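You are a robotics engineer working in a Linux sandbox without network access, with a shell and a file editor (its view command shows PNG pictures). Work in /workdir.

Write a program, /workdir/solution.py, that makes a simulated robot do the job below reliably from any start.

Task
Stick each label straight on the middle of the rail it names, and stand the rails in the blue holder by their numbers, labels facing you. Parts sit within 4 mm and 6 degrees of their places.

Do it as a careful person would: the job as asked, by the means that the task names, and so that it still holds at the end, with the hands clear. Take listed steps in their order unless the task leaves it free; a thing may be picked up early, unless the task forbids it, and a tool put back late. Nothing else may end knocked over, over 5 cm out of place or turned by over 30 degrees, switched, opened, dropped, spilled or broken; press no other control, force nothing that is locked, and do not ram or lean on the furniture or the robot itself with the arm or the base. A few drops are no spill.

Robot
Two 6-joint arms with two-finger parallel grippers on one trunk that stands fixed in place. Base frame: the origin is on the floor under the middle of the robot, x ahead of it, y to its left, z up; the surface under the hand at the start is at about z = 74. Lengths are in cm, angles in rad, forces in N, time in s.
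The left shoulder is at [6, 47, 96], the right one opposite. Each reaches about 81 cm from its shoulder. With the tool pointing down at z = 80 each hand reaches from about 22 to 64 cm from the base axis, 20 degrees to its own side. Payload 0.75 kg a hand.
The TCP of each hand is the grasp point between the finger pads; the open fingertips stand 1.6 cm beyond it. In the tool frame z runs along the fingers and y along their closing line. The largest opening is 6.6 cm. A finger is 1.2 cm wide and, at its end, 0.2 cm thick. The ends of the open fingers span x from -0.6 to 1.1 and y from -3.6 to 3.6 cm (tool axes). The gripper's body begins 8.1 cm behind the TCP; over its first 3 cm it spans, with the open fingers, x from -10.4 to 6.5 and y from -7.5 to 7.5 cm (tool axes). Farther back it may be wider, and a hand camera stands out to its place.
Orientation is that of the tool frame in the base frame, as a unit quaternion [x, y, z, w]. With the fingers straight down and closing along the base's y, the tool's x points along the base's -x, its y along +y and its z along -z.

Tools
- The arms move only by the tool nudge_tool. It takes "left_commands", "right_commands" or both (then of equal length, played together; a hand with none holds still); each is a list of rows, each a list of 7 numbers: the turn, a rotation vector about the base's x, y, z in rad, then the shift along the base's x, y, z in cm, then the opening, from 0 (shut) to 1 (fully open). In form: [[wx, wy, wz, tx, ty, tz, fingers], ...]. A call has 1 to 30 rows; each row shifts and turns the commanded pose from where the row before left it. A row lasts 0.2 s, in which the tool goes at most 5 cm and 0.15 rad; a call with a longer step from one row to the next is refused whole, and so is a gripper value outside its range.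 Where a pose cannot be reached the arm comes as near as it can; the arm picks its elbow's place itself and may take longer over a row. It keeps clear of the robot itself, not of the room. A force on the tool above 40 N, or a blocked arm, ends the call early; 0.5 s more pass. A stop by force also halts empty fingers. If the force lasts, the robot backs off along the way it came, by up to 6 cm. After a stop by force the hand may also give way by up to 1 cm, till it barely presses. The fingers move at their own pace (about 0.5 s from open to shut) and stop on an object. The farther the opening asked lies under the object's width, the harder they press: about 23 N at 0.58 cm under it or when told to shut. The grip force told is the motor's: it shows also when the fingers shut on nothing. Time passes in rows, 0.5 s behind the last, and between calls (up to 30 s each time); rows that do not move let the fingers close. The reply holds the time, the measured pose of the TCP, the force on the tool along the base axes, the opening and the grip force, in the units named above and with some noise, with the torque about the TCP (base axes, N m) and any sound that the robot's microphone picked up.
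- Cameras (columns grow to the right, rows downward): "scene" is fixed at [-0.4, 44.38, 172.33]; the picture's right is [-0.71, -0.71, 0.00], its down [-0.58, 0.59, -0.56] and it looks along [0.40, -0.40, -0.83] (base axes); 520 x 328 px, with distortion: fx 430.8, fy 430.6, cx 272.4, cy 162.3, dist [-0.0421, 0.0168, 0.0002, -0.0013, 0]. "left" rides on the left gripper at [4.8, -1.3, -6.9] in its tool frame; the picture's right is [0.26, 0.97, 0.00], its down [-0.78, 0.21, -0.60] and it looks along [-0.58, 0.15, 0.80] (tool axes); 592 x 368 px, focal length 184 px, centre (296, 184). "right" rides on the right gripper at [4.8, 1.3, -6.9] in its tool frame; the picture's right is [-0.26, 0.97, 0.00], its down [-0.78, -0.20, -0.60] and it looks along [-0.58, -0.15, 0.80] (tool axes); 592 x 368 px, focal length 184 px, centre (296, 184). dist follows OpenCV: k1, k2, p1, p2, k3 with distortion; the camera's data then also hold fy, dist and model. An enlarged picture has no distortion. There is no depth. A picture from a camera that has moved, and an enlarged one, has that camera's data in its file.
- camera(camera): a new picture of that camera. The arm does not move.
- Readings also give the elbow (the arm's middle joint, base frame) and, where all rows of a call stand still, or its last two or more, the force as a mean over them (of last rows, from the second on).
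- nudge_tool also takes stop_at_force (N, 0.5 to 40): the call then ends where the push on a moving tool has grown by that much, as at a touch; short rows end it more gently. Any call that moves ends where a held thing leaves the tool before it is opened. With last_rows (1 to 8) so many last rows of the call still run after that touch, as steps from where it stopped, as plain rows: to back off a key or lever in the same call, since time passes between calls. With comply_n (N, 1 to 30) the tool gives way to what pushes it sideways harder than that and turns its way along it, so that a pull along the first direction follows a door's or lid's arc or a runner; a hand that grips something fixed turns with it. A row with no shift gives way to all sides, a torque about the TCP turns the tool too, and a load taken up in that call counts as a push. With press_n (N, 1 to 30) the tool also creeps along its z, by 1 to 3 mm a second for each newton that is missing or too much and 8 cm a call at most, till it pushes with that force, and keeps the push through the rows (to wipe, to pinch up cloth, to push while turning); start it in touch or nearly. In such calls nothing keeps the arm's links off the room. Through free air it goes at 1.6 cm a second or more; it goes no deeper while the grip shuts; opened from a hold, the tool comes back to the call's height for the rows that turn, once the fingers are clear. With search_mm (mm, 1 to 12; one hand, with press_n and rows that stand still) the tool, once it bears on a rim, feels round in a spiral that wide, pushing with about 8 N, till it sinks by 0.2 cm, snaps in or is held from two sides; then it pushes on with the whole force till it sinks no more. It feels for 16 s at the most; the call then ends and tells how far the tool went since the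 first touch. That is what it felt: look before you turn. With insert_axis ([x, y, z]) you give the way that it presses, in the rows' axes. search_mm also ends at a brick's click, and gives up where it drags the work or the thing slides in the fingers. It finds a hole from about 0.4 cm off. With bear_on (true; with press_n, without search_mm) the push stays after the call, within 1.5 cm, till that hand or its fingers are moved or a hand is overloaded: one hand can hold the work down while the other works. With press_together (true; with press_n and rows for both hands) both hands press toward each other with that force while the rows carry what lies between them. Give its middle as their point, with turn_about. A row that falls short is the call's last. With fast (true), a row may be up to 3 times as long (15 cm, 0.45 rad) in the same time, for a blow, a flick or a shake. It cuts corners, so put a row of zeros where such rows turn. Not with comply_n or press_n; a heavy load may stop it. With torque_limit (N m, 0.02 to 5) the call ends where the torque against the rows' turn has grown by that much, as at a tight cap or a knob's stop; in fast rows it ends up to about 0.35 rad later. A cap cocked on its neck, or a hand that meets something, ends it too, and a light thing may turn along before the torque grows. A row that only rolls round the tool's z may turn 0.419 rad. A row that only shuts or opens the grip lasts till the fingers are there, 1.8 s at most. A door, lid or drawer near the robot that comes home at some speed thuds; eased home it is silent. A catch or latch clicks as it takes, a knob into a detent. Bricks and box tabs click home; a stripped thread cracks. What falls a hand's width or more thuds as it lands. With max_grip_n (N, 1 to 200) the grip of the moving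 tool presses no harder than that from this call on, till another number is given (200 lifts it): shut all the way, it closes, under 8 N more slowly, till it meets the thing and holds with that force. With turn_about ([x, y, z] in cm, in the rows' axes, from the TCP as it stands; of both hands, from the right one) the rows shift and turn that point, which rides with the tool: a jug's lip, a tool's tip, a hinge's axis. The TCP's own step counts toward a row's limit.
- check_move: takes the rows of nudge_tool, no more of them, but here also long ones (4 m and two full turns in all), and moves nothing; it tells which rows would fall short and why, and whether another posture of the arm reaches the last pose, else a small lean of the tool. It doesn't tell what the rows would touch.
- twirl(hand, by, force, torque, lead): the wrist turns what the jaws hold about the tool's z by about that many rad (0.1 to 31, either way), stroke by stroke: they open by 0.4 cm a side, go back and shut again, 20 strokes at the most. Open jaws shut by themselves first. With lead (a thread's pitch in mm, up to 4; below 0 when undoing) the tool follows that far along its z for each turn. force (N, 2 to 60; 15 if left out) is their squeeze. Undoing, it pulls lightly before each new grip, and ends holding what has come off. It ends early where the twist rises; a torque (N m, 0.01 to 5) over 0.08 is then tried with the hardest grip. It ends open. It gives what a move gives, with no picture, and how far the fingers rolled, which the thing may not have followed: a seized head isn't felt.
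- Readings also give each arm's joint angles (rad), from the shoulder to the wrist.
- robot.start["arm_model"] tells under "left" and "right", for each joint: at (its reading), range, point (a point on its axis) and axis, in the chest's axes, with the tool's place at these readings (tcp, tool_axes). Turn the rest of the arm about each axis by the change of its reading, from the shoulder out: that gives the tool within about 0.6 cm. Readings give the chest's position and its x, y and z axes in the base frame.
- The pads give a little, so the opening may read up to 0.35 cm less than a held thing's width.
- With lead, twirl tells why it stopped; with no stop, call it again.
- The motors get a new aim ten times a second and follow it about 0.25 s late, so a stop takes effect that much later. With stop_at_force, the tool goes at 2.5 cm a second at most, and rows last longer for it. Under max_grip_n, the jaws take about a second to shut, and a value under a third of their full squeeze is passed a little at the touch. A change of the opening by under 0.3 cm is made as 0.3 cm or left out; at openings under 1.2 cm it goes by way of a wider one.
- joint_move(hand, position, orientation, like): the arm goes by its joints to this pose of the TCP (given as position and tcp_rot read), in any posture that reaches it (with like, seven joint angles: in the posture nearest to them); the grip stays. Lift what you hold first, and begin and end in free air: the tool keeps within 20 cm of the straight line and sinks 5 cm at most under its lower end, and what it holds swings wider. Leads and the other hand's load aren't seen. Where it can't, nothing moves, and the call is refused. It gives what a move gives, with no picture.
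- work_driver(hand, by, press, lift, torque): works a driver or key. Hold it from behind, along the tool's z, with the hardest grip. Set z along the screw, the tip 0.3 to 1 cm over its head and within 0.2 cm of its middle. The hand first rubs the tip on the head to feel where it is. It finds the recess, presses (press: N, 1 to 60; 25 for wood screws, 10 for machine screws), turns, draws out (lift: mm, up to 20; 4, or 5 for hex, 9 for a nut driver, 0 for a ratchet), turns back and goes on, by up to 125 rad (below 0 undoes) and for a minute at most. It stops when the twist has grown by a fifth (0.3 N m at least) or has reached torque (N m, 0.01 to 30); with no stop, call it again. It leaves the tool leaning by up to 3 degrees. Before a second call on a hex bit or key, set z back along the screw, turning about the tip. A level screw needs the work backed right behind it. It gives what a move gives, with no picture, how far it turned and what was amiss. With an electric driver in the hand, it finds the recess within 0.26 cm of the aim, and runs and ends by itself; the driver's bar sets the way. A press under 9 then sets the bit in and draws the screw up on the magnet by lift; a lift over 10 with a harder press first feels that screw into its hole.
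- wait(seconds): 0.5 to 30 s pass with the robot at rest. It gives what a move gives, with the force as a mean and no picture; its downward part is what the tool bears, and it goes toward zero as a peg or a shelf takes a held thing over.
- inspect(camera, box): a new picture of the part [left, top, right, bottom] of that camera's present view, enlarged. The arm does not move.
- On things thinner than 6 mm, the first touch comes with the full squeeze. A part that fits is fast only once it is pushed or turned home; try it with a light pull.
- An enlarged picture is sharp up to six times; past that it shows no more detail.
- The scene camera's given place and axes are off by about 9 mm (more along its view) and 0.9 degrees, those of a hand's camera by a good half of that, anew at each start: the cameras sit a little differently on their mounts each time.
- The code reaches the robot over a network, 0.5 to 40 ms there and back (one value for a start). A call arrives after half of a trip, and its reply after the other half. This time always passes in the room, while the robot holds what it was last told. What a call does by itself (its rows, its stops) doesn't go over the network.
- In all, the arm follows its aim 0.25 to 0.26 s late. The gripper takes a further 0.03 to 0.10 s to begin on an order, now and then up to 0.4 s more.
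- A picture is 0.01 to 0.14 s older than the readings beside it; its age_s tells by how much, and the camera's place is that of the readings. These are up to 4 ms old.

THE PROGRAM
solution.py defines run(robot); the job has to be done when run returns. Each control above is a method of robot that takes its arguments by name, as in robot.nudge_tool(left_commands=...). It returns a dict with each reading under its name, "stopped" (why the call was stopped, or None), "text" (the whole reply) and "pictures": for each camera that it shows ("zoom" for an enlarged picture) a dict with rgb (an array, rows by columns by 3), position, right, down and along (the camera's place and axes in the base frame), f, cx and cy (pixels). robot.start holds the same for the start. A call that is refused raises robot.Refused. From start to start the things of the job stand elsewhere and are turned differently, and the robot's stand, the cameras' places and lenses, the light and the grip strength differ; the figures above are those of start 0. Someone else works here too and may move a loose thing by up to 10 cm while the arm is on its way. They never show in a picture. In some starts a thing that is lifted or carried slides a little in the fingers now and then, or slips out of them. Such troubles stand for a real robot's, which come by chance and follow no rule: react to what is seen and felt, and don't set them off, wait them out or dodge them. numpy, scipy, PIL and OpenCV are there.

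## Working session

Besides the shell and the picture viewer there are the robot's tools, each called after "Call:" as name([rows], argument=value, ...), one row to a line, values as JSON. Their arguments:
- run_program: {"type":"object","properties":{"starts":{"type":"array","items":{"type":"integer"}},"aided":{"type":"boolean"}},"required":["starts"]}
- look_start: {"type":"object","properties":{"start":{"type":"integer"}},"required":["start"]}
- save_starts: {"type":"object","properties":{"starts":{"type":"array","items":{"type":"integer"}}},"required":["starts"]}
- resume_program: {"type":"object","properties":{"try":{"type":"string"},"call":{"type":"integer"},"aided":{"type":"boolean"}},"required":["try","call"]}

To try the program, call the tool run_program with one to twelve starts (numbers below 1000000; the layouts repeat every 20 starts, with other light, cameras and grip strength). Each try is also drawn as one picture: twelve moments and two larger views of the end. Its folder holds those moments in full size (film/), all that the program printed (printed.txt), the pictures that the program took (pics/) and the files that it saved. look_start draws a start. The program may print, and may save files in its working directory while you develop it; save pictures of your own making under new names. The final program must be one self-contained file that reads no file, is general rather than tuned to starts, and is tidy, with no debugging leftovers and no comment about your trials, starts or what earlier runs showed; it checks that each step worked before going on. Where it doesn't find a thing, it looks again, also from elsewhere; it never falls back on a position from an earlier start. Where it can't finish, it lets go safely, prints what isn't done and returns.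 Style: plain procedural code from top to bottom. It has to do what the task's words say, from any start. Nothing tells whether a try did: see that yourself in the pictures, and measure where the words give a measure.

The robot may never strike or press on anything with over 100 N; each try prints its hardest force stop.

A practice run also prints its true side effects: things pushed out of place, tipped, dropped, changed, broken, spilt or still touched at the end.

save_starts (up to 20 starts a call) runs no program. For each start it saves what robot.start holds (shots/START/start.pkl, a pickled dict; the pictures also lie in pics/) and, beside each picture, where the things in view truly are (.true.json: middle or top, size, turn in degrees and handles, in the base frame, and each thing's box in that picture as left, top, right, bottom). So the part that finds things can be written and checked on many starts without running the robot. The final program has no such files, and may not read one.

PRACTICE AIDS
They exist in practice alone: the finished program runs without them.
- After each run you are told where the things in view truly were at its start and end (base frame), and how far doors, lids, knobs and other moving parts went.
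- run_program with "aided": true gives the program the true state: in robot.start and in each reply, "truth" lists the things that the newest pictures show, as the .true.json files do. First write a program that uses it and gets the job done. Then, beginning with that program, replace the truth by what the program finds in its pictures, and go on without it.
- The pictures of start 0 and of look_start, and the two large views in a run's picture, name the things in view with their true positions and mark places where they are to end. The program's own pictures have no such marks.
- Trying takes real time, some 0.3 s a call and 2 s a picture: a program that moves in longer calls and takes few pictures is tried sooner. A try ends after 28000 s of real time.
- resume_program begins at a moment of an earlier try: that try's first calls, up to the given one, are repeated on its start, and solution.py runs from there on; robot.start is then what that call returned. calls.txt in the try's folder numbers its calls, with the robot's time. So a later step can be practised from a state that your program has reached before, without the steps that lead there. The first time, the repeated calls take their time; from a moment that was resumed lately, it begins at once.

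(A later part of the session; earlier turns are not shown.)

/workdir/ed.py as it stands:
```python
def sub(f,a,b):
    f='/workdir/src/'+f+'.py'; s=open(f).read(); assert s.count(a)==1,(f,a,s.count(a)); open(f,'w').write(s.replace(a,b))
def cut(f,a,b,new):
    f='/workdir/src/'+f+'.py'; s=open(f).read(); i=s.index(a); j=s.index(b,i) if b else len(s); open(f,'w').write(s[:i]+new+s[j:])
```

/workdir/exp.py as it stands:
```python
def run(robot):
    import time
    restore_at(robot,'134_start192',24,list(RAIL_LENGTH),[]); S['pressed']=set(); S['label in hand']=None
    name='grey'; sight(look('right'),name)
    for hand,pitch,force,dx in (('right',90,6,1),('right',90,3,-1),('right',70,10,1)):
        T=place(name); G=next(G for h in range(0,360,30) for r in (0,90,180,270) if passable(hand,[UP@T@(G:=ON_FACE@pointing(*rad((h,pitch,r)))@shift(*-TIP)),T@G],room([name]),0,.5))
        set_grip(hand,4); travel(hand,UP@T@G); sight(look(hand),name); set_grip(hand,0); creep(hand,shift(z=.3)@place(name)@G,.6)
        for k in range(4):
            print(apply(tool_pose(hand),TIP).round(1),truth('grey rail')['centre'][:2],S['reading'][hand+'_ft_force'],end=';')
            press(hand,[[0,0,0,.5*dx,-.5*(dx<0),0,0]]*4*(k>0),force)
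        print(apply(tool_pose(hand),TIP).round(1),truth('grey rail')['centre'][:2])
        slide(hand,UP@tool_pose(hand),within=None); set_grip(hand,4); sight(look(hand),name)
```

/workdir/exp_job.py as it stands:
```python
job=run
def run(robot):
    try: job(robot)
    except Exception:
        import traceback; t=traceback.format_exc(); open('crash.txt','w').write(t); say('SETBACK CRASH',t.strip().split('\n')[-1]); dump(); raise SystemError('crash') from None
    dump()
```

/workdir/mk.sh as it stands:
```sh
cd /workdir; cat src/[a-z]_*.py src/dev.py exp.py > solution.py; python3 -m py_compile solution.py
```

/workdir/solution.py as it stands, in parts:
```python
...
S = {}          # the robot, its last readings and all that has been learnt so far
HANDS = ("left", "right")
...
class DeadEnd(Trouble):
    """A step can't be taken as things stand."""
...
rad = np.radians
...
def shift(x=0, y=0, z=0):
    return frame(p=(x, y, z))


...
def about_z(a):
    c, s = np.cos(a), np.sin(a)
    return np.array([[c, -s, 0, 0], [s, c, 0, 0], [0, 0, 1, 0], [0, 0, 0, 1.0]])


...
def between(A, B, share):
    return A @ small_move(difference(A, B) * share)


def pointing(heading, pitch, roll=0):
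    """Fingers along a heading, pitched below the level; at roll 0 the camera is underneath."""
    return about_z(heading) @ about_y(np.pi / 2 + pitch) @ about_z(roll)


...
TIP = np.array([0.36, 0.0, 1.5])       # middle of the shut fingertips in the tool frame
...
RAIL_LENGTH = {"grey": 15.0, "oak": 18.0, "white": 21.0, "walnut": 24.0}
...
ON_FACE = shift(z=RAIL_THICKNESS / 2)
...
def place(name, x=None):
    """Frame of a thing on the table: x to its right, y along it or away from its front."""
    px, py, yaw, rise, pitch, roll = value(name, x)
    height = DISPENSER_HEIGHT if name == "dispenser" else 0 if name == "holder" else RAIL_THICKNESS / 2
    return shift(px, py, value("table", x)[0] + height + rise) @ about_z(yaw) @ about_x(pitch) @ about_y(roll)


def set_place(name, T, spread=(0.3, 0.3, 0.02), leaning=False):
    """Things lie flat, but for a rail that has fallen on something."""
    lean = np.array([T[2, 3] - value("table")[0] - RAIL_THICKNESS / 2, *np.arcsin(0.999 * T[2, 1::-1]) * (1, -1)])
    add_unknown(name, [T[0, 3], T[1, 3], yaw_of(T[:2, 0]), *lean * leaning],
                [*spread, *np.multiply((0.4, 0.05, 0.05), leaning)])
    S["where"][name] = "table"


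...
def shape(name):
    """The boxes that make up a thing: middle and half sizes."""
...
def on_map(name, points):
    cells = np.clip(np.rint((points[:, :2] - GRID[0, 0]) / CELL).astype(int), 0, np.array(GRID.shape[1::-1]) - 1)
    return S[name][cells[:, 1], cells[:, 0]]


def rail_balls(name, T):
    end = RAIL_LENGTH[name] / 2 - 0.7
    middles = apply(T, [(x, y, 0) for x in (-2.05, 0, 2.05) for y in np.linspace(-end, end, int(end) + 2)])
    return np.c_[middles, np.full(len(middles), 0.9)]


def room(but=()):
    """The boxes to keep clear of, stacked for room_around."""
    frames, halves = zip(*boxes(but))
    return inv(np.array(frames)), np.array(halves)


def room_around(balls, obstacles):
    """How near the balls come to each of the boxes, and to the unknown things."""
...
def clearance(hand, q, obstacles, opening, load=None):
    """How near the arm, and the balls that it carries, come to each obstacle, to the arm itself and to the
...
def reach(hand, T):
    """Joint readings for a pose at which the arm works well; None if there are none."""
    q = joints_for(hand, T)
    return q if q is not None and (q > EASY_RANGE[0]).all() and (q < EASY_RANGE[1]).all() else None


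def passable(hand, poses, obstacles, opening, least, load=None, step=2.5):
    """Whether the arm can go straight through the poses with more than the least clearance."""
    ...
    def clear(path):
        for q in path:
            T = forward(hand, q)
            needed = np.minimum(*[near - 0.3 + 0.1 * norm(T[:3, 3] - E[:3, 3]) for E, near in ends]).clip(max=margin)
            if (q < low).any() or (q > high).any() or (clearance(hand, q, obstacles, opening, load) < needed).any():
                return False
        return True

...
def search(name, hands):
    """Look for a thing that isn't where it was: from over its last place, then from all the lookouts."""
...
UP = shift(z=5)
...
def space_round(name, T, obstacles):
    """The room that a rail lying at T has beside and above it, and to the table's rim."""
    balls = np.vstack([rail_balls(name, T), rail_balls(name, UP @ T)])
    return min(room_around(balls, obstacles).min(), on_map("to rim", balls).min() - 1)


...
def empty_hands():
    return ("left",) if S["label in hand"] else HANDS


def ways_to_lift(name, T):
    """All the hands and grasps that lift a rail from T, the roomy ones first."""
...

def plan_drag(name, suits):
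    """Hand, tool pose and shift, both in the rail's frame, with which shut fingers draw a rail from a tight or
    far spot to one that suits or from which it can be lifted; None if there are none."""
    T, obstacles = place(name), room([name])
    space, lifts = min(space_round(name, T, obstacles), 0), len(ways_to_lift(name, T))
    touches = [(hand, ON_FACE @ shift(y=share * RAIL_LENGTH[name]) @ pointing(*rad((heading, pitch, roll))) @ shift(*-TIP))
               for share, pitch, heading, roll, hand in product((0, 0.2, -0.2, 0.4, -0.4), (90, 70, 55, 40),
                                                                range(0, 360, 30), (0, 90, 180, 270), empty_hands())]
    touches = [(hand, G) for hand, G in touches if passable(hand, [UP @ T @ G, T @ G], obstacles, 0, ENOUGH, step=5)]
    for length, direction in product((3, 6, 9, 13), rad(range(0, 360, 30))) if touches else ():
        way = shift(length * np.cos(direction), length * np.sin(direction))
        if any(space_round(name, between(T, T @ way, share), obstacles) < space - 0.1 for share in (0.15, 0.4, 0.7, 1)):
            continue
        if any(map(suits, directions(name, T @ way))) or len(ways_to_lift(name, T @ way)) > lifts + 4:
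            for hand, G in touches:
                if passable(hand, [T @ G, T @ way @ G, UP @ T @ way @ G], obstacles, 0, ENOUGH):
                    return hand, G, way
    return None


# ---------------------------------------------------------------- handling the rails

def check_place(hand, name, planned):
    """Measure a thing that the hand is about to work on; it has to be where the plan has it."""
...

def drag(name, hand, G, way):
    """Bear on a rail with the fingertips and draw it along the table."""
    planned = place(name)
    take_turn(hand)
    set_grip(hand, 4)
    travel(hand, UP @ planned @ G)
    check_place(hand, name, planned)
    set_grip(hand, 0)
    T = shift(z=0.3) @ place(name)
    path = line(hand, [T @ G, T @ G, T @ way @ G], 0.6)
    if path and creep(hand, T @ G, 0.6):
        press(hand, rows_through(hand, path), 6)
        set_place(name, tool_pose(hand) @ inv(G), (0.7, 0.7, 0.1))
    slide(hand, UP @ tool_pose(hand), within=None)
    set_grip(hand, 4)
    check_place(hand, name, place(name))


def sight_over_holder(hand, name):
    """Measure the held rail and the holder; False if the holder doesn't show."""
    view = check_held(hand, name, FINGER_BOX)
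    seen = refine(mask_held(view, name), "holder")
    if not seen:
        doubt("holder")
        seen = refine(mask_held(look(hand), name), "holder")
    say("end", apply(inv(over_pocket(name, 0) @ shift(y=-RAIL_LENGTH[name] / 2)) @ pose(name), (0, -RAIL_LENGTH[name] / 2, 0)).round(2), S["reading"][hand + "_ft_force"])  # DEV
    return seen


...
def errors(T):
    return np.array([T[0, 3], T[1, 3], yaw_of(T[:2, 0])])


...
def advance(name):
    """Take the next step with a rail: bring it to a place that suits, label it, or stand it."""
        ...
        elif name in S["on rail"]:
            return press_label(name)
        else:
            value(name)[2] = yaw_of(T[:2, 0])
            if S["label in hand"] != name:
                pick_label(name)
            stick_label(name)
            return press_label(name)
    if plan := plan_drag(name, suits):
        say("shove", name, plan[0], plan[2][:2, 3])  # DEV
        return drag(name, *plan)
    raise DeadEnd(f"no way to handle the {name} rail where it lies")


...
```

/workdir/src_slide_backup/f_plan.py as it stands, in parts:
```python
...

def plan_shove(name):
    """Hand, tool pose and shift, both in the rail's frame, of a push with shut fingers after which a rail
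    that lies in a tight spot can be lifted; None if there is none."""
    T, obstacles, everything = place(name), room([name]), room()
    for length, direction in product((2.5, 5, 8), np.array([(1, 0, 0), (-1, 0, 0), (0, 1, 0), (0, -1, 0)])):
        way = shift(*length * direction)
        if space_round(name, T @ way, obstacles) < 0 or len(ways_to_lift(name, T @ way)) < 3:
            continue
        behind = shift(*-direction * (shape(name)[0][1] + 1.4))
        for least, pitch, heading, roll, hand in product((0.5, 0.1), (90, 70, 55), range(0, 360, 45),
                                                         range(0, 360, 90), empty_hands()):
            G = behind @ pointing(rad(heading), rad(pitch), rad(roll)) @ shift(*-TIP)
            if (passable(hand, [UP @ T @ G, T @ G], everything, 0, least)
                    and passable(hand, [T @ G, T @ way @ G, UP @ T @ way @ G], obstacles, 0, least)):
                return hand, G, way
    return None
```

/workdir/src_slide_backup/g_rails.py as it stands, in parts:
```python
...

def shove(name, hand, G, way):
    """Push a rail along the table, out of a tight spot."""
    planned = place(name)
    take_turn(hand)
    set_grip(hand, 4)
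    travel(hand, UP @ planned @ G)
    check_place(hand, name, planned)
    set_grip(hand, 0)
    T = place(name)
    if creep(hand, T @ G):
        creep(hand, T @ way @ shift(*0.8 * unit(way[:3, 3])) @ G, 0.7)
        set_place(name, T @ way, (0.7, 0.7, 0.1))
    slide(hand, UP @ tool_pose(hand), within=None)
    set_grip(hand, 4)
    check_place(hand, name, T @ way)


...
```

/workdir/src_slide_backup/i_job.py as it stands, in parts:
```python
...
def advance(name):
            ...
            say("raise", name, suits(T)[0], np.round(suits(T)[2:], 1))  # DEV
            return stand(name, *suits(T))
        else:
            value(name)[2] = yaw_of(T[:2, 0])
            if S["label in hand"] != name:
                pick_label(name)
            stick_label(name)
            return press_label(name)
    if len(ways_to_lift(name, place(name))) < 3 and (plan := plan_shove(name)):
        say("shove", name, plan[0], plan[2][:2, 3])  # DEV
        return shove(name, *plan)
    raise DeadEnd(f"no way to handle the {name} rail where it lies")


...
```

Call:
resume_program(try="134_start192", call=66, aided=true)

```text
start 192: the program ran to its end; ended at 219 s after 78 calls; force stops 0; side effects: none; picture: runs/147_start192/film.png
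truly, at the start (base frame, cm): walnut rail middle [32.8, 8.7, 74.9], turned -90.0 degrees; walnut rail label middle [45.3, -49.6, 81.6], turned -104.0 degrees; white rail middle [32.9, 30.7, 74.9], turned -104.0 degrees; white rail label middle [48.3, -38.0, 81.6], turned -104.0 degrees; oak rail middle [40.4, 16.8, 74.9], turned -93.0 degrees; oak rail label middle [43.8, -55.4, 81.6], turned -104.0 degrees; grey rail middle [26.6, -9.0, 74.9], turned 176.0 degrees; grey rail label middle [46.8, -43.8, 81.6], turned -104.0 degrees; labelling leaflet middle [70.6, -9.1, 87.3], turned -107.0 degrees; ribbon box middle [80.0, 29.0, 76.5], turned -100.0 degrees
truly, at the end (base frame, cm): walnut rail middle [32.8, 8.7, 74.9], turned -90.0 degrees; walnut rail label middle [45.3, -49.6, 81.6], turned -104.0 degrees; white rail middle [32.9, 30.7, 74.9], turned -104.0 degrees; white rail label middle [48.3, -38.0, 81.6], turned -104.0 degrees; oak rail middle [40.4, 16.8, 74.9], turned -93.0 degrees; oak rail label middle [43.8, -55.4, 81.6], turned -104.0 degrees; grey rail middle [23.3, -6.8, 74.9], turned 173.0 degrees; grey rail label middle [46.8, -43.8, 81.6], turned -104.0 degrees; labelling leaflet middle [70.6, -9.1, 87.3], turned -107.0 degrees
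[21.9 -5.8 76.2] [21.9, -6.0] [0.5, 1.4, 1.8];[22.  -5.8 75.8] [21.9, -6.0] [-0.5, -2.2, 7.9];[23.3 -5.7 75.8] [22.4, -6.0] [-3.6, -4.3, 7.6];[25.3 -5.7 75.8] [23.0, -6.0] [-4.0, -5.6, 7.1];[27.6 -6.2 75.3] [23.2, -6.0]
[23.2 -6.1 76.2] [23.2, -6.0] [-0.2, 0.3, 2.2];[23.2 -6.1 75.8] [23.2, -6.0] [-0.1, -1.4, 8.3];[21.6 -8.  75.8] [22.6, -6.7] [2.8, 6.3, 6.7];[21.4 -8.1 75.8] [22.6, -6.7] [3.6, 6.0, 5.5];[21.4 -8.1 75.8] [22.6, -6.7]
[22.6 -6.9 76.2] [22.6, -6.8] [-1.4, -3.3, 2.4];[22.7 -6.5 76. ] [22.6, -6.8] [-3.5, -5.2, 12.0];[23.9 -6.1 76.1] [22.7, -6.7] [-5.7, -4.2, 11.0];[26.6 -6.5 75.6] [23.3, -6.8] [-3.9, -5.1, 8.4];[27.3 -6.5 74.3] [23.3, -6.8]
```

```bash
cd /workdir && cat > e2.py <<'EOF'
from ed import *
old=open('runs/139_start120/solution.py').read()
cut('f_plan','def plan_drag',None,old[old.index('def plan_shove'):old.index('\n\n# ---------------------------------------------------------------- handling the rails')])
cut('g_rails','def drag','def sight_over_holder',old[old.index('def shove'):old.index('def sight_over_holder')])
cut('i_job','    if plan := plan_drag','    raise DeadEnd(f"no way',old[old.index('    if len(ways_to_lift(name, place(name))) < 3'):old.index('    raise DeadEnd(f"no way')])
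EOF
python3 e2.py; cp exp_job.py exp.py; bash mk.sh; cat > pl2.py <<'EOF'
import pickle,time,sys
import solution as m
from solution import *
def load(path,k):
    S.clear(); S.update(pickle.load(open(f'/workdir/runs/{path}/state.pkl','rb')))
    v=pickle.load(open(f'/workdir/runs/{path}/views.pkl','rb'))[f'{k:03d}']; S['x'][:len(v['x'])]=v['x']
    for n in RAIL_LENGTH: S['where'][n]='table'
    S['on rail']={}; S['lost']=set(); S['pressed']=set(); S['label in hand']=None
if __name__=='__main__':
    load('134_start192',24); name='grey'; T=shift(21.9,-6,74.9)@about_z(rad(174)); set_place(name,T); T=place(name)
    print(len(ways_to_lift(name,T)), space_round(name,T,room([name])))
    for d in (2.5,5,8): print(d,len(ways_to_lift(name,T@shift(-d))),space_round(name,T@shift(-d),room([name])))
    behind=shift(2.75+1.4)
    for pitch in (90,80,70,55):
      best=[]
      for heading,roll,hand in product(range(0,360,15),range(0,360,30),HANDS):
        G = behind @ pointing(rad(heading), rad(pitch), rad(roll)) @ shift(*-TIP); q=reach(hand,T@G)
        if q is not None: best.append((clearance(hand,q,room(),0).min().round(2),heading,roll,hand))
      print(pitch,sorted(best)[-3:])
EOF
python3 pl2.py
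```

```text
0 0.2504365642749974
2.5 2 2.7367413026956826
5 64 4.624050154754297
8 71 4.919556828886016
90 [(np.float64(-2.9), 300, 210, 'right'), (np.float64(-2.9), 330, 240, 'left'), (np.float64(-2.9), 330, 240, 'right')]
80 [(np.float64(-2.01), 345, 60, 'right'), (np.float64(-1.94), 0, 180, 'left'), (np.float64(-1.94), 0, 180, 'right')]
70 [(np.float64(-0.96), 0, 0, 'right'), (np.float64(-0.95), 0, 270, 'left'), (np.float64(-0.95), 0, 270, 'right')]
55 [(np.float64(-0.05), 15, 0, 'left'), (np.float64(-0.05), 15, 0, 'right'), (np.float64(-0.03), 0, 0, 'right')]
```

View /workdir/runs/134_start192/m1.png

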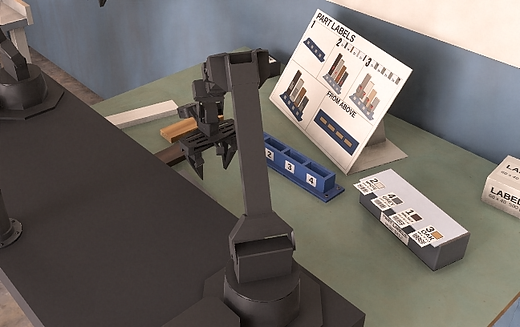

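```bash
cd /workdir && cat > e2.py <<'EOF'
from ed import *
cut('f_plan','        behind = shift(*-direction','            if (passable(hand, [UP @ T @ G, T @ G], everything','''        for (apart, least), pitch, heading, roll, hand in product(((1.4, 0.5), (0.8, 0.1)), (90, 70, 55, 42),
                                                                  range(0, 360, 30), range(0, 360, 90), empty_hands()):
            G = shift(*-direction * (shape(name)[0][1] + apart)) @ pointing(*rad((heading, pitch, roll))) @ shift(*-TIP)
''')
EOF
python3 e2.py; bash mk.sh; cp solution.py sol_copy.py; sed -i 's/import solution as m/import sol_copy as m/; s/from solution import/from sol_copy import/' pl2.py; cat > pl3.py <<'EOF'
from pl2 import *
import glob,re
m.say=lambda *a:None
class Did(Exception): pass
def stub(n):
    def f(*a): raise Did(n,a)
    return f
for n in ('carry','stand','shove','pick_label','stick_label','press_label'): setattr(m,n,stub(n))
def solve(name):
    out=[]
    for _ in range(5):
        try: m.advance(name)
        except Did as d:
            n,a=d.args; out.append(n)
            if n=='carry': set_place(name,a[4])
            elif n=='shove': set_place(name,place(name)@a[3])
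            else: return out
        except Trouble: return out+['DEAD']
    return out+['LOOP']
def moved_place(name,rng):
    T=place(name); ob=room([name])
    for _ in range(200):
        a,r=rng.uniform(0,6.283),rng.uniform(5,10); N=shift(r*np.cos(a),r*np.sin(a))@T
        if all(room_around(rail_balls(name,between(T,N,s)),ob)[:-1].min()>(.7 if s==1 else 0) for s in (.3,.6,1)) and on_map('to rim',rail_balls(name,N)).min()>0: return N
    return T
rng=np.random.default_rng(int(sys.argv[1])); runs={}
for d in sorted(glob.glob('runs/1[0-3]*/state.pkl')):
    d=d.split('/')[1]; L=open(f'runs/{d}/log.txt').readline()
    if "'grey': 4" in L: runs[int(d.split('start')[1])%20]=(d,int(re.search(r'#(\d+)',L)[1]))
for rep in range(int(sys.argv[2])):
  for lay,(d,k) in sorted(runs.items()):
    load(d,k)
    for name in RAIL_LENGTH:
        T0=place(name)
        for phase in ('first','label','stand'):
            S['label in hand']=name if phase=='label' else None
            if phase=='stand': S['on rail'][name]=ON_FACE; S['pressed'].add(name)
            set_place(name,T0); N=moved_place(name,rng); set_place(name,N); t=time.time(); o=solve(name)
            print(d,k,name,phase,*errors(N).round(2),'>'.join(o),round(time.time()-t),flush=True)
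            if phase=='first': set_place(name,T0); solve(name); T0=place(name)
        S['where'][name]='holder'
EOF
nohup python3 pl3.py 1 2 > pl3.out 2>&1 &
sleep 45; cat pl3.out
```

```text
139_start120 23 grey first 23.59 -11.78 3.06 pick_label 1
139_start120 23 grey label 34.01 -4.33 3.14 stick_label 1
139_start120 23 grey stand 25.3 -5.41 3.14 carry>stand 1
139_start120 23 oak first 31.97 23.35 -1.41 carry>pick_label 1
139_start120 23 oak label 26.17 -19.69 3.14 stick_label 0
139_start120 23 oak stand 21.71 -4.16 3.14 DEAD 4
139_start120 23 white first 46.32 45.15 -1.46 carry>pick_label 9
139_start120 23 white label 30.67 -6.77 -0.0 carry>stick_label 9
139_start120 23 white stand 27.82 -5.96 -0.0 carry>stand 5
```

Call:
run_program(starts=[220,221,222,223,224,225,226,227,228,229,230,231], aided=true)

```text
start 220: the program ran to its end; ended at 1017 s after 881 calls; force stops 0; side effects: none; picture: runs/148_start220/film.png
truly, at the start (base frame, cm): walnut rail middle [40.4, 14.3, 74.9], turned -94.0 degrees; walnut rail label middle [30.7, -40.0, 81.6], turned -115.0 degrees; white rail middle [49.1, 38.4, 74.9], turned -83.0 degrees; white rail label middle [35.8, -29.1, 81.6], turned -115.0 degrees; oak rail middle [37.3, 25.0, 74.9], turned -81.0 degrees; oak rail label middle [28.2, -45.5, 81.6], turned -115.0 degrees; grey rail middle [33.8, -11.0, 74.9], turned -5.0 degrees; grey rail label middle [33.2, -34.6, 81.6], turned -115.0 degrees; labelling leaflet middle [67.5, -6.7, 87.3], turned -85.0 degrees; part label dispenser middle [35.8, -39.0, 77.7], turned -115.0 degrees; ribbon box middle [75.0, 34.0, 76.5], turned -100.0 degrees
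truly, at the end (base frame, cm): walnut rail middle [42.0, 2.8, 86.8], turned -90.0 degrees; walnut rail label middle [41.0, 2.9, 86.8], turned -90.0 degrees; white rail middle [42.0, -4.5, 85.3], turned -90.0 degrees; white rail label middle [41.0, -4.4, 85.3], turned -90.0 degrees; oak rail middle [42.0, -11.7, 83.8], turned 90.0 degrees; oak rail label middle [41.0, -11.7, 84.0], turned -90.0 degrees; grey rail middle [42.0, -18.9, 82.3], turned 90.0 degrees; grey rail label middle [41.1, -18.9, 82.3], turned -90.0 degrees; part label dispenser middle [35.9, -39.0, 77.7], turned -115.0 degrees

start 221: the program ran to its end; ended at 932 s after 870 calls; force stops 0; side effects: none; picture: runs/148_start221/film.png
truly, at the start (base frame, cm): walnut rail middle [38.5, -2.7, 74.9], turned -75.0 degrees; walnut rail label middle [25.1, -53.8, 81.6], turned -116.0 degrees; white rail middle [42.3, 23.5, 74.9], turned 79.0 degrees; white rail label middle [30.2, -43.0, 81.6], turned -116.0 degrees; oak rail middle [32.8, 8.7, 74.9], turned -95.0 degrees; oak rail label middle [22.5, -59.2, 81.6], turned -116.0 degrees; grey rail middle [26.2, -26.7, 74.9], turned -3.0 degrees; grey rail label middle [27.6, -48.4, 81.6], turned -116.0 degrees; labelling leaflet middle [67.6, -30.3, 87.3], turned -98.0 degrees; part label dispenser middle [30.1, -52.9, 77.7], turned -116.0 degrees
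truly, at the end (base frame, cm): walnut rail middle [42.0, -12.2, 86.8], turned -90.0 degrees; walnut rail label middle [41.1, -12.0, 86.7], turned -90.0 degrees; white rail middle [42.1, -19.5, 85.3], turned -90.0 degrees; white rail label middle [41.1, -19.4, 85.3], turned -90.0 degrees; oak rail middle [42.0, -26.6, 83.8], turned -89.0 degrees; oak rail label middle [41.0, -26.6, 83.5], turned -89.0 degrees; grey rail middle [42.0, -33.9, 82.3], turned 90.0 degrees; grey rail label middle [41.1, -33.7, 82.1], turned -90.0 degrees; part label dispenser middle [34.0, -55.1, 77.7], turned -121.0 degrees

start 222: the program ran to its end; ended at 875 s after 774 calls; force stops 0; side effects: none; picture: runs/148_start222/film.png
truly, at the start (base frame, cm): walnut rail middle [41.0, -0.6, 74.9], turned 93.0 degrees; walnut rail label middle [46.7, -60.6, 81.6], turned -82.0 degrees; white rail middle [43.7, 20.8, 74.9], turned -125.0 degrees; white rail label middle [45.0, -48.8, 81.6], turned -82.0 degrees; oak rail middle [36.8, 8.1, 74.9], turned -89.0 degrees; oak rail label middle [47.5, -66.6, 81.6], turned -82.0 degrees; grey rail middle [29.0, -24.1, 74.9], turned -93.0 degrees; grey rail label middle [45.8, -54.7, 81.6], turned -82.0 degrees
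truly, at the end (base frame, cm): walnut rail middle [47.0, -12.3, 86.8], turned 90.0 degrees; walnut rail label middle [46.1, -12.2, 86.7], turned -90.0 degrees; white rail middle [47.0, -19.5, 85.3], turned 90.0 degrees; white rail label middle [46.0, -19.5, 85.1], turned -90.0 degrees; oak rail middle [47.0, -26.7, 83.8], turned -90.0 degrees; grey rail middle [47.0, -33.9, 82.3], turned -90.0 degrees; part label dispenser middle [50.6, -57.1, 77.7], turned -82.0 degrees

start 223: the program ran to its end; ended at 1121 s after 1073 calls; force stops 0; side effects: none; picture: runs/148_start223/film.png
truly, at the start (base frame, cm): walnut rail middle [43.4, -1.5, 74.9], turned -97.0 degrees; walnut rail label middle [35.7, -46.2, 81.6], turned -67.0 degrees; white rail middle [51.2, 17.5, 74.9], turned -88.0 degrees; white rail label middle [31.1, -35.1, 81.6], turned -67.0 degrees; oak rail middle [38.1, 8.6, 74.9], turned -89.0 degrees; oak rail label middle [38.0, -51.8, 81.6], turned -67.0 degrees; grey rail middle [36.5, -17.1, 74.9], turned 59.0 degrees; grey rail label middle [33.4, -40.7, 81.6], turned -67.0 degrees; part label dispenser middle [38.3, -41.9, 77.7], turned -67.0 degrees; labelling leaflet middle [71.6, -32.7, 87.3], turned -82.0 degrees
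truly, at the end (base frame, cm): walnut rail middle [29.8, -12.2, 74.9], turned -165.0 degrees; walnut rail label middle [37.6, -45.4, 81.5], turned -68.0 degrees; white rail middle [51.9, -19.5, 85.3], turned -90.0 degrees; white rail label middle [51.0, -19.5, 85.3], turned -90.0 degrees; oak rail middle [52.0, -26.7, 83.8], turned -90.0 degrees; oak rail label middle [51.1, -26.5, 83.8], turned -90.0 degrees; grey rail middle [52.0, -33.7, 82.3], turned 90.0 degrees; grey rail label middle [51.1, -33.7, 82.4], turned -90.0 degrees; part label dispenser middle [38.4, -41.8, 77.7], turned -67.0 degrees
Not done: the walnut rail has no label.
Not done: the walnut rail is not in the holder.

start 224: the program ran to its end; ended at 956 s after 829 calls; force stops 0; side effects: none; picture: runs/148_start224/film.png
truly, at the start (base frame, cm): walnut rail middle [30.3, 8.8, 74.9], turned -97.0 degrees; walnut rail label middle [30.9, -50.4, 81.6], turned -96.0 degrees; white rail middle [34.3, 30.4, 74.9], turned -111.0 degrees; white rail label middle [32.2, -38.5, 81.6], turned -96.0 degrees; oak rail middle [31.5, 18.7, 74.9], turned -83.0 degrees; oak rail label middle [30.2, -56.4, 81.6], turned -96.0 degrees; grey rail middle [25.9, -14.2, 74.9], turned -102.0 degrees; grey rail label middle [31.5, -44.4, 81.6], turned -96.0 degrees; labelling leaflet middle [66.7, -17.1, 87.3], turned -91.0 degrees
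truly, at the end (base frame, cm): walnut rail middle [42.1, -2.1, 86.8], turned -90.0 degrees; walnut rail label middle [41.1, -2.2, 86.9], turned -90.0 degrees; white rail middle [41.9, -9.4, 85.3], turned -90.0 degrees; white rail label middle [41.0, -9.5, 85.5], turned -90.0 degrees; oak rail middle [41.9, -16.7, 83.8], turned 90.0 degrees; oak rail label middle [41.0, -16.7, 83.7], turned -90.0 degrees; grey rail middle [42.0, -23.8, 82.3], turned -90.0 degrees; grey rail label middle [41.0, -23.8, 82.1], turned -90.0 degrees; part label dispenser middle [35.5, -47.9, 77.7], turned -97.0 degrees

start 225: the program ran to its end; ended at 969 s after 852 calls; force stops 0; side effects: none; picture: runs/148_start225/film.png
truly, at the start (base frame, cm): walnut rail middle [29.4, 9.4, 74.9], turned -88.0 degrees; walnut rail label middle [29.9, -47.3, 81.6], turned -83.0 degrees; white rail middle [42.6, 31.5, 74.9], turned -116.0 degrees; white rail label middle [28.5, -35.3, 81.6], turned -83.0 degrees; oak rail middle [23.7, 17.0, 74.9], turned -91.0 degrees; oak rail label middle [30.6, -53.2, 81.6], turned -83.0 degrees; grey rail middle [26.9, -15.7, 74.9], turned -60.0 degrees; grey rail label middle [29.2, -41.3, 81.6], turned -83.0 degrees; labelling leaflet middle [65.6, -10.5, 87.3], turned -80.0 degrees; part label dispenser middle [33.6, -43.8, 77.7], turned -83.0 degrees
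truly, at the end (base frame, cm): walnut rail middle [41.9, -2.2, 86.8], turned -90.0 degrees; walnut rail label middle [41.0, -2.1, 86.6], turned -90.0 degrees; white rail middle [42.0, -9.4, 85.3], turned -90.0 degrees; white rail label middle [41.0, -9.3, 85.1], turned -90.0 degrees; oak rail middle [26.1, -12.1, 74.9], turned 0.0 degrees; oak rail label middle [34.6, -52.6, 81.6], turned -82.0 degrees; grey rail middle [42.0, -23.8, 82.3], turned -90.0 degrees; grey rail label middle [41.1, -23.7, 82.1], turned -90.0 degrees; part label dispenser middle [33.6, -43.8, 77.7], turned -84.0 degrees
Not done: the oak rail has no label.
Not done: the oak rail is not in the holder.

start 226: the program ran to its end; ended at 912 s after 818 calls; force stops 0; side effects: none; picture: runs/148_start226/film.png
truly, at the start (base frame, cm): walnut rail middle [36.2, 4.8, 74.9], turned -90.0 degrees; walnut rail label middle [29.6, -52.8, 81.6], turned -85.0 degrees; white rail middle [36.4, 28.5, 74.9], turned -61.0 degrees; white rail label middle [28.5, -40.8, 81.6], turned -85.0 degrees; oak rail middle [37.9, 14.4, 74.9], turned -82.0 degrees; oak rail label middle [30.2, -58.8, 81.6], turned -85.0 degrees; grey rail middle [29.2, -8.7, 74.9], turned -91.0 degrees; grey rail label middle [29.1, -46.8, 81.6], turned -85.0 degrees
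truly, at the end (base frame, cm): walnut rail middle [42.0, -7.1, 86.8], turned -90.0 degrees; walnut rail label middle [41.1, -7.3, 86.7], turned -90.0 degrees; white rail middle [42.0, -14.5, 85.3], turned 90.0 degrees; white rail label middle [41.1, -14.5, 85.1], turned -90.0 degrees; oak rail middle [41.9, -21.7, 83.8], turned 90.0 degrees; oak rail label middle [41.0, -21.7, 83.8], turned -90.0 degrees; grey rail middle [41.9, -28.8, 82.3], turned -90.0 degrees; grey rail label middle [41.0, -28.8, 82.5], turned -90.0 degrees; part label dispenser middle [33.6, -49.5, 77.7], turned -84.0 degrees

start 227: the program ran to its end; ended at 954 s after 851 calls; force stops 0; side effects: none; picture: runs/148_start227/film.png
truly, at the start (base frame, cm): walnut rail middle [42.7, -1.4, 74.9], turned -82.0 degrees; walnut rail label middle [47.3, -62.8, 81.6], turned -87.0 degrees; white rail middle [39.6, 23.9, 74.9], turned 5.0 degrees; white rail label middle [46.7, -50.8, 81.6], turned -87.0 degrees; oak rail middle [43.0, 7.5, 74.9], turned -90.0 degrees; oak rail label middle [47.6, -68.8, 81.6], turned -87.0 degrees; grey rail middle [32.5, -22.0, 74.9], turned 27.0 degrees; grey rail label middle [47.0, -56.8, 81.6], turned -87.0 degrees
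truly, at the end (base frame, cm): walnut rail middle [52.1, -12.3, 86.8], turned -90.0 degrees; walnut rail label middle [51.1, -12.3, 86.6], turned -90.0 degrees; white rail middle [52.0, -19.5, 85.3], turned 90.0 degrees; white rail label middle [51.0, -19.4, 85.3], turned -90.0 degrees; oak rail middle [51.9, -26.7, 83.8], turned -90.0 degrees; oak rail label middle [51.0, -26.8, 83.8], turned -90.0 degrees; grey rail middle [52.0, -33.9, 82.3], turned 90.0 degrees; grey rail label middle [51.1, -33.8, 82.4], turned -90.0 degrees; part label dispenser middle [51.4, -59.6, 77.7], turned -87.0 degrees

start 228: the program ran to its end; ended at 1299 s after 1225 calls; force stops 0; side effects: none; picture: runs/148_start228/film.png
truly, at the start (base frame, cm): walnut rail middle [42.6, 8.3, 74.9], turned -90.0 degrees; walnut rail label middle [37.1, -51.6, 81.6], turned -83.0 degrees; white rail middle [45.6, 32.9, 74.9], turned 18.0 degrees; white rail label middle [35.7, -39.7, 81.6], turned -83.0 degrees; oak rail middle [39.8, 15.8, 74.9], turned -88.0 degrees; oak rail label middle [37.8, -57.6, 81.6], turned -83.0 degrees; grey rail middle [29.9, -17.4, 74.9], turned 168.0 degrees; grey rail label middle [36.4, -45.7, 81.6], turned -83.0 degrees; labelling leaflet middle [73.3, -12.9, 87.3], turned -92.0 degrees
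truly, at the end (base frame, cm): walnut rail middle [46.9, -2.3, 86.8], turned -90.0 degrees; walnut rail label middle [46.0, -2.4, 86.6], turned -90.0 degrees; white rail middle [47.0, -9.5, 85.3], turned -90.0 degrees; white rail label middle [46.1, -9.4, 85.3], turned -90.0 degrees; oak rail middle [47.0, -16.6, 83.8], turned -90.0 degrees; oak rail label middle [46.1, -16.7, 83.7], turned -90.0 degrees; grey rail middle [47.1, -23.8, 82.3], turned -90.0 degrees; grey rail label middle [46.1, -23.8, 82.3], turned -90.0 degrees; part label dispenser middle [40.9, -48.2, 77.7], turned -83.0 degrees

start 229: the program ran to its end; ended at 1009 s after 956 calls; force stops 0; side effects: none; picture: runs/148_start229/film.png
truly, at the start (base frame, cm): walnut rail middle [35.6, -5.7, 74.9], turned -87.0 degrees; walnut rail label middle [26.9, -59.0, 81.6], turned -107.0 degrees; white rail middle [47.4, 16.5, 74.9], turned 110.0 degrees; white rail label middle [30.4, -47.5, 81.6], turned -107.0 degrees; oak rail middle [31.7, 4.2, 74.9], turned -79.0 degrees; oak rail label middle [25.1, -64.7, 81.6], turned -107.0 degrees; grey rail middle [27.6, -31.6, 74.9], turned -37.0 degrees; grey rail label middle [28.6, -53.3, 81.6], turned -107.0 degrees; labelling leaflet middle [69.0, -22.5, 87.3], turned -94.0 degrees
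truly, at the end (base frame, cm): walnut rail middle [42.1, -17.2, 86.8], turned -90.0 degrees; walnut rail label middle [41.2, -17.1, 86.7], turned -90.0 degrees; white rail middle [42.0, -24.5, 85.3], turned 90.0 degrees; white rail label middle [41.1, -24.5, 85.3], turned -90.0 degrees; oak rail middle [42.0, -31.6, 83.8], turned -90.0 degrees; oak rail label middle [41.0, -31.6, 83.7], turned -90.0 degrees; grey rail middle [42.0, -38.8, 82.3], turned -90.0 degrees; grey rail label middle [41.1, -38.7, 82.2], turned -90.0 degrees; part label dispenser middle [31.8, -57.4, 77.7], turned -107.0 degrees

start 230: the program ran to its end; ended at 1187 s after 1125 calls; force stops 0; side effects: none; picture: runs/148_start230/film.png
truly, at the start (base frame, cm): walnut rail middle [33.3, 7.4, 74.9], turned -88.0 degrees; walnut rail label middle [29.7, -48.0, 81.6], turned -103.0 degrees; white rail middle [43.6, 34.0, 74.9], turned 35.0 degrees; white rail label middle [32.5, -36.3, 81.6], turned -103.0 degrees; oak rail middle [25.0, 15.9, 74.9], turned -90.0 degrees; oak rail label middle [28.4, -53.8, 81.6], turned -103.0 degrees; grey rail middle [27.4, -16.7, 74.9], turned 104.0 degrees; grey rail label middle [31.1, -42.2, 81.6], turned -103.0 degrees; labelling leaflet middle [63.3, -12.8, 87.3], turned -102.0 degrees; part label dispenser middle [34.5, -46.0, 77.7], turned -103.0 degrees
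truly, at the end (base frame, cm): walnut rail middle [42.0, -2.1, 86.8], turned -90.0 degrees; walnut rail label middle [41.1, -2.1, 86.8], turned -90.0 degrees; white rail middle [42.1, -9.3, 85.3], turned 90.0 degrees; white rail label middle [41.2, -9.2, 86.4], turned -90.0 degrees; oak rail middle [41.9, -16.7, 83.8], turned 90.0 degrees; oak rail label middle [41.0, -16.7, 83.9], turned -90.0 degrees; grey rail middle [42.0, -23.8, 82.3], turned 90.0 degrees; grey rail label middle [41.1, -23.8, 82.3], turned -90.0 degrees; part label dispenser middle [34.4, -46.0, 77.7], turned -103.0 degrees
Not done: the label was not seen true on the middle of the white rail.

start 231: the program ran to its end; ended at 1047 s after 1009 calls; force stops 1, the hardest at 67 N; side effects: none; picture: runs/148_start231/film.png
truly, at the start (base frame, cm): walnut rail middle [32.3, -9.0, 74.9], turned -81.0 degrees; walnut rail label middle [31.0, -59.2, 81.6], turned -56.0 degrees; white rail middle [43.7, 18.5, 74.9], turned -44.0 degrees; white rail label middle [24.4, -49.3, 81.6], turned -56.0 degrees; oak rail middle [34.2, 1.4, 74.9], turned -100.0 degrees; oak rail label middle [34.4, -64.2, 81.6], turned -56.0 degrees; grey rail middle [27.2, -31.7, 74.9], turned -27.0 degrees; grey rail label middle [27.7, -54.3, 81.6], turned -56.0 degrees; part label dispenser middle [32.8, -54.4, 77.7], turned -56.0 degrees; labelling leaflet middle [69.2, -27.3, 87.3], turned -87.0 degrees
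truly, at the end (base frame, cm): walnut rail middle [41.9, -17.3, 86.8], turned -90.0 degrees; walnut rail label middle [41.0, -17.3, 86.9], turned -90.0 degrees; white rail middle [42.0, -24.5, 85.3], turned -90.0 degrees; white rail label middle [41.1, -24.6, 85.3], turned -90.0 degrees; oak rail middle [42.0, -31.7, 83.8], turned -90.0 degrees; oak rail label middle [41.0, -31.6, 83.8], turned -90.0 degrees; grey rail middle [42.0, -38.9, 82.3], turned -90.0 degrees; grey rail label middle [41.1, -38.9, 82.2], turned -90.0 degrees; part label dispenser middle [36.5, -52.2, 77.7], turned -65.0 degrees
```

```bash
cd /workdir; python3 sm7.py 148_; wc -l pl3.out; grep "DEAD\|LOOP" pl3.out | awk '{print $4}' | sort | uniq -c
```

```text
148_220 ND0 cR |#28gr75 a4 r14 -1>-2 =-1,-1,-0 * cL #56 <oak is not where it was> cL |#61oa75 a1 r5 22>19 =2,20,0 * cL |#93wh55 a4 r18 5>1 =-7,-0,0 cL * cL |#130wa75 #133 <walnut label stayed on dispenser> |#133wa75 loose a12 r16 -6>-5 =-9,-5,1 cR *
148_221 ND0 |#23gr80 a-2 r10 -26>-23 =-12,-23,-3 * cR pushed pushed |#67oa75 loose a8 r1 -24>-25 =-3,-26,-1 * cL |#101wh70 a3 r12 9>2 =-11,1,0 * cR |#131wa70 a1 r13 2>-10 =-13,-9,1 *
148_222 ND0 cR |#28gr65 a4 r1 3>3 =1,3,-1 * cR |#61oa65 a5 r-10 -15>-7 =-6,-7,-2 * cL |#91wh70 a2 r4 -18>-19 =-7,-18,0 * cR |#121wa65 a5 r4 -4>-14 =-4,-14,1 *
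148_223 ND2 cR |#28gr70 a5 peel0 a4 peel0 a3 r9 6>4 =-1,4,0 cR <left tool> #59 <right arm was stopped with grey rail> cR * <left tool> #67 <right arm was stopped with grey rail> cR cR cR cR cR cR cR * cL |#118oa65 a4 peel0 a4 r12 5>2 =-21,1,-2 * cL #155 <left arm is held back> cL |#163wh70 a4 r5 0>-2 =-2,-2,1 cR * cR |#200wa65 #203 <walnut label stayed on dispenser> #203 <walnut label doesn't stand out from disp>
148_224 ND0 cR |#28gr70 a4 r-8 -16>-17 =1,-17,3 * cL |#59oa70 a2 r4 -3>-7 =-4,-9,1 * cL |#89wh70 a2 r-3 3>17 =4,18,2 cR * cL |#126wa75 a1 r12 7>3 =13,2,1 cR *
148_225 ND2 cR |#28gr75 a4 peel0 a3 r-1 -16>-20 =-12,-20,-0 * cL |#63oa65 #66 <oak label stayed on dispenser> #66 <oak label doesn't stand out from dispens> #66 <no way to handle white rail where it lie> cR cR |#77wa75 a6 peel0 a6 r12 8>-16 =-3,-18,0 * #108 <oak label doesn't stand out from dispens> cL cR |#118wh70 a-0 r12 -14>-21 =1,-23,4 cR * #154 <oak label doesn't stand out from dispens>
148_226 ND0 cR |#28gr75 a2 r9 17>19 =1,17,-1 * cL |#58oa65 a2 r11 3>1 =4,1,0 * cL |#88wh70 a1 r6 -8>-14 =1,-15,1 cR * cL |#128wa65 loose a9 r17 -2>-11 =21,-12,-1 *
148_227 ND0 cR |#28gr65 a5 r10 10>6 =-11,5,-1 * cL |#59oa65 a0 peel0 a0 r12 -3>-3 =4,-4,1 * cL #94 <white is not where it was> cL cR |#104wh70 a5 r3 3>-3 =-7,-5,-0 * cR |#134wa65 a3 r4 -2>-17 =-2,-18,2 *
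148_228 ND0 |#23gr75 a4 r11 -6>-3 =3,-3,0 * cL |#53oa65 a4 r14 1>-1 =8,-2,-1 * cL |#85wh75 a1 r12 12>5 =-11,4,1 * cL |#116wa70 a1 peel3 a5 peel3 a5 peel3 a5 peel3 a5 peel3 a5 peel3 #165 <right arm can't reach> cL a5 peel3 a5 r13 -14>-17 =8,-18,3 *
148_229 ND0 cR |#28gr75 a2 peel0 a3 peel0 a3 r7 -11>-8 =-9,-10,1 cR * cR cR |#81oa65 a2 r-3 -5>-8 =5,-7,1 * cL cR |#119wh65 a4 peel0 a3 r9 9>-3 =1,-5,-1 * cR |#157wa70 a3 r6 7>-6 =-6,-8,-0 *
148_230 ND1 cR #24 <grey is not where it was> cR |#29gr70 a2 peel0 a2 r1 -3>1 =-2,0,-0 * cL |#70oa75 a1 r-1 8>10 =-1,11,-0 * cL |#102wh75 loose a12 peel3 a5 peel0 a5 peel0 a5 peel0 a5 peel0 a5 peel0 a5 r14 103>102 =-11,101,1 =-10,103,1 =-11,105,0 cL * cL |#181wa70 a2 peel0 a2 r13 -4>-4 =-2,-5,-0 cR *
148_231 ND0 cR <left tool> #26 <right arm was stopped on its way> |#27gr65 a2 r-13 -18>-16 =4,-16,2 * cR |#57oa65 a2 r10 -3>-6 =-9,-7,-3 * cL pushed pushed |#94wh75 <STOP row 1 (right hand): 67 N (the re [ 27.5 -46.6  84.5] 0.> a2 peel3 a-1 r20 19>2 =10,1,0 cL * cR |#148wa65 a4 r14 18>3 =-1,3,1 *
360 pl3.out
     25 label
     32 stand
```

```bash
cd /workdir && cat sm8.py; python3 sm8.py 'D>1.1 or D<0.4' 139_ 148_ | cut -c1-230; echo; python3 sm8.py '0.5<D<1' 148_22[0-3] | cut -c1-200
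```

```text
import sys,re,glob
n=0; ds=[]
for pat in sys.argv[2:]:
  for d in sorted(glob.glob(f'runs/{pat}*')):
    try: L=open(d+'/log.txt').read().split('\n')
    except: continue
    tr=None
    for l in L:
        if not l.startswith('['): continue
        t,r=l.split(']',1); r=r.strip(); k=t.split('#')[1]
        if r.startswith('pick '): p=r[5:]
        if r.startswith('trace'): tr=r[6:]
        if r.startswith('depth') and tr:
            D=float(r.split()[1]); n+=1; ds.append(D)
            if eval(sys.argv[1]): print(d[5:8],d[14:],'#'+k,p,'D',D,tr)
print(n,'picks')
139 120 #108 white 55 D 0.28 32,-72|0,0,0 48,7|0,6,0 61,31|1,8,0 183,125|9,17,4
139 126 #31 grey 75 D 1.16 8,-81|0,0,0 25,10|1,8,0 74,75|3,14,0 251,137|15,25,18
139 131 #138 walnut 65 D 0.38 9,-88|0,0,0 39,17|0,7,0 62,47|1,11,0 199,129|11,20,7
139 198 #59 oak 65 D -5.82 24,-85|0,0,0 34,3|0,5,0 54,43|1,10,0 195,118|12,0,0
139 198 #62 oak 65 D 1.35 44,-74|0,0,1 45,4|0,8,9 67,52|1,12,15 201,124|6,27,24
148 220 #133 walnut 75 D -6.18 -16,-84|0,-1,0 9,-23|0,2,0 79,75|15,0,0 258,136|15,0,0
148 220 #136 walnut 75 D 1.84 6,-81|0,0,0 35,10|0,8,3 67,68|2,15,9 237,122|10,31,31
148 221 #26 grey 80 D 0.29 2,-56|0,0,0 24,22|1,9,0 80,91|4,16,0 253,140|10,18,0
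148 221 #70 oak 75 D 1.45 -8,-82|0,0,0 25,0|1,7,2 65,64|2,16,17 228,120|12,26,20
148 223 #203 walnut 65 D -6.27 24,-81|0,0,0 38,25|1,8,0 60,50|1,11,0 197,125|21,0,0
148 224 #62 oak 70 D 0.28 15,-85|0,0,0 46,27|1,9,0 70,70|2,13,0 199,124|11,20,3
148 225 #66 oak 65 D -6.99 27,-82|0,0,0 56,31|1,11,11 65,59|2,14,14 200,132|40,0,1
148 225 #80 walnut 75 D 1.14 6,-83|0,0,0 31,10|1,6,0 69,68|3,13,0 226,121|11,24,15
148 226 #131 walnut 65 D 1.43 13,-103|0,0,0 33,12|0,7,0 55,45|1,11,0 199,117|7,25,20
148 227 #62 oak 65 D 0.29 27,-79|0,0,0 41,-6|1,6,0 61,49|2,12,0 203,130|12,19,2
148 230 #105 white 75 D 2.24 6,-85|0,0,0 18,-2|0,3,0 75,65|3,14,0 242,117|10,31,30
82 picks

0 picks
```

```bash
cd /workdir && cat callat.sh; grep -n "#203\]" runs/148_start223/log.txt | cut -c1-150; grep -n "#66\]" runs/148_start225/log.txt | head -4| cut -c1-150; cat exp_pk.py
```

```text
# run, view number -> call number
awk -v n=$2 '$4=="camera"||$4=="inspect"{print $1,$2,$4}' runs/$1/calls.txt | awk -v t=$(grep -m1 "#$2\]" runs/$1/log.txt | sed 's/^\[//; s/s .*//') '$2>t-2 && $2<t+2'
381:[1104s #203] depth -6.27 [ 0.06 -2.03]
382:[1104s #203] match walnut [0.02 1.99] [0.2 0. ] 1.0
383:[1104s #203] SETBACK the walnut label stayed on the dispenser
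384:[1104s #203]   reading None [6.6, 0.0]
385:[1104s #203]   truth [[29.8, -12.2, 74.9], -165.0, 0]
386:[1108s #203] SETBACK the walnut label doesn't stand out from the dispenser
387:[1108s #203]   reading None [6.6, 6.58]
388:[1108s #203]   truth [[29.8, -12.2, 74.9], -165.0, 0]
389:[1110s #203] SETBACK the walnut label doesn't stand out from the dispenser
390:[1110s #203]   reading None [6.6, 6.58]
391:[1110s #203]   truth [[29.8, -12.2, 74.9], -165.0, 0]
392:[1112s #203] SETBACK the walnut label doesn't stand out from the dispenser
393:[1112s #203]   reading None [6.6, 6.58]
394:[1112s #203]   truth [[29.8, -12.2, 74.9], -165.0, 0]
395:[1114s #203] SETBACK the walnut label doesn't stand out from the dispenser
396:[1114s #203]   reading None [6.6, 6.58]
397:[1114s #203]   truth [[29.8, -12.2, 74.9], -165.0, 0]
104:[388s #66] depth -6.99 [ 0.09 -0.17]
105:[388s #66] match oak [-0.07  0.84] [3.5 0. ] 0.25
106:[388s #66] match oak [-0.17  1.66] [1.3 0. ] 0.99
107:[388s #66] SETBACK the oak label stayed on the dispenser
PK={'126_start198 ':(33,'grey',70,190,200),'126_start198':(53,'oak',65,299,306),'120_start192':(59,'oak',70,359,366),'114_start198':(60,'oak',65,342,348)}
def setup(robot):
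    global name,T,pitch,y0
    path=[p for p,c in PK.items() if c[3]-5<=robot.start['time']<=c[4]][0]; k,name,pitch=PK[path][:3]
    restore_at(robot,path.strip(),k,['oak','white','walnut'],[]); S['on liner']={n:label_slot(k) for n,k in (('white',0),('grey',1),('walnut',2),('oak',3))}; S['label in hand']=None
    S['grip']['right']=picking(pitch)[0][0][0]/FULL_GAP; T=place('dispenser')@S['on liner'][name]; S['missed']={}
def tr(tag=''):
    t=truth(name+' rail label',S['reading']) or truth(name+' rail label'); tip=apply(inv(T)@tool_pose('right'),TIP-(0,gap('right')/2,0))
    print(tag,f"{100*(tip[1]+3):.0f},{100*tip[2]:.0f} g{gap('right'):.1f}"+(f"|{10*apply(inv(T),t['centre'])[1]:.0f},{10*(t['foot_top_z'][1]-81.6):.0f},{t['tilt']:.0f}" if t else ''),end=';')
    if DEV.get('zoom'):
        k=DEV['z']=DEV.get('z',0)+1; cv2.imwrite(f'z{k}.png',S['robot'].inspect(camera='right',box=[216,85,396,197])['pictures']['zoom']['rgb'][...,::-1])
```

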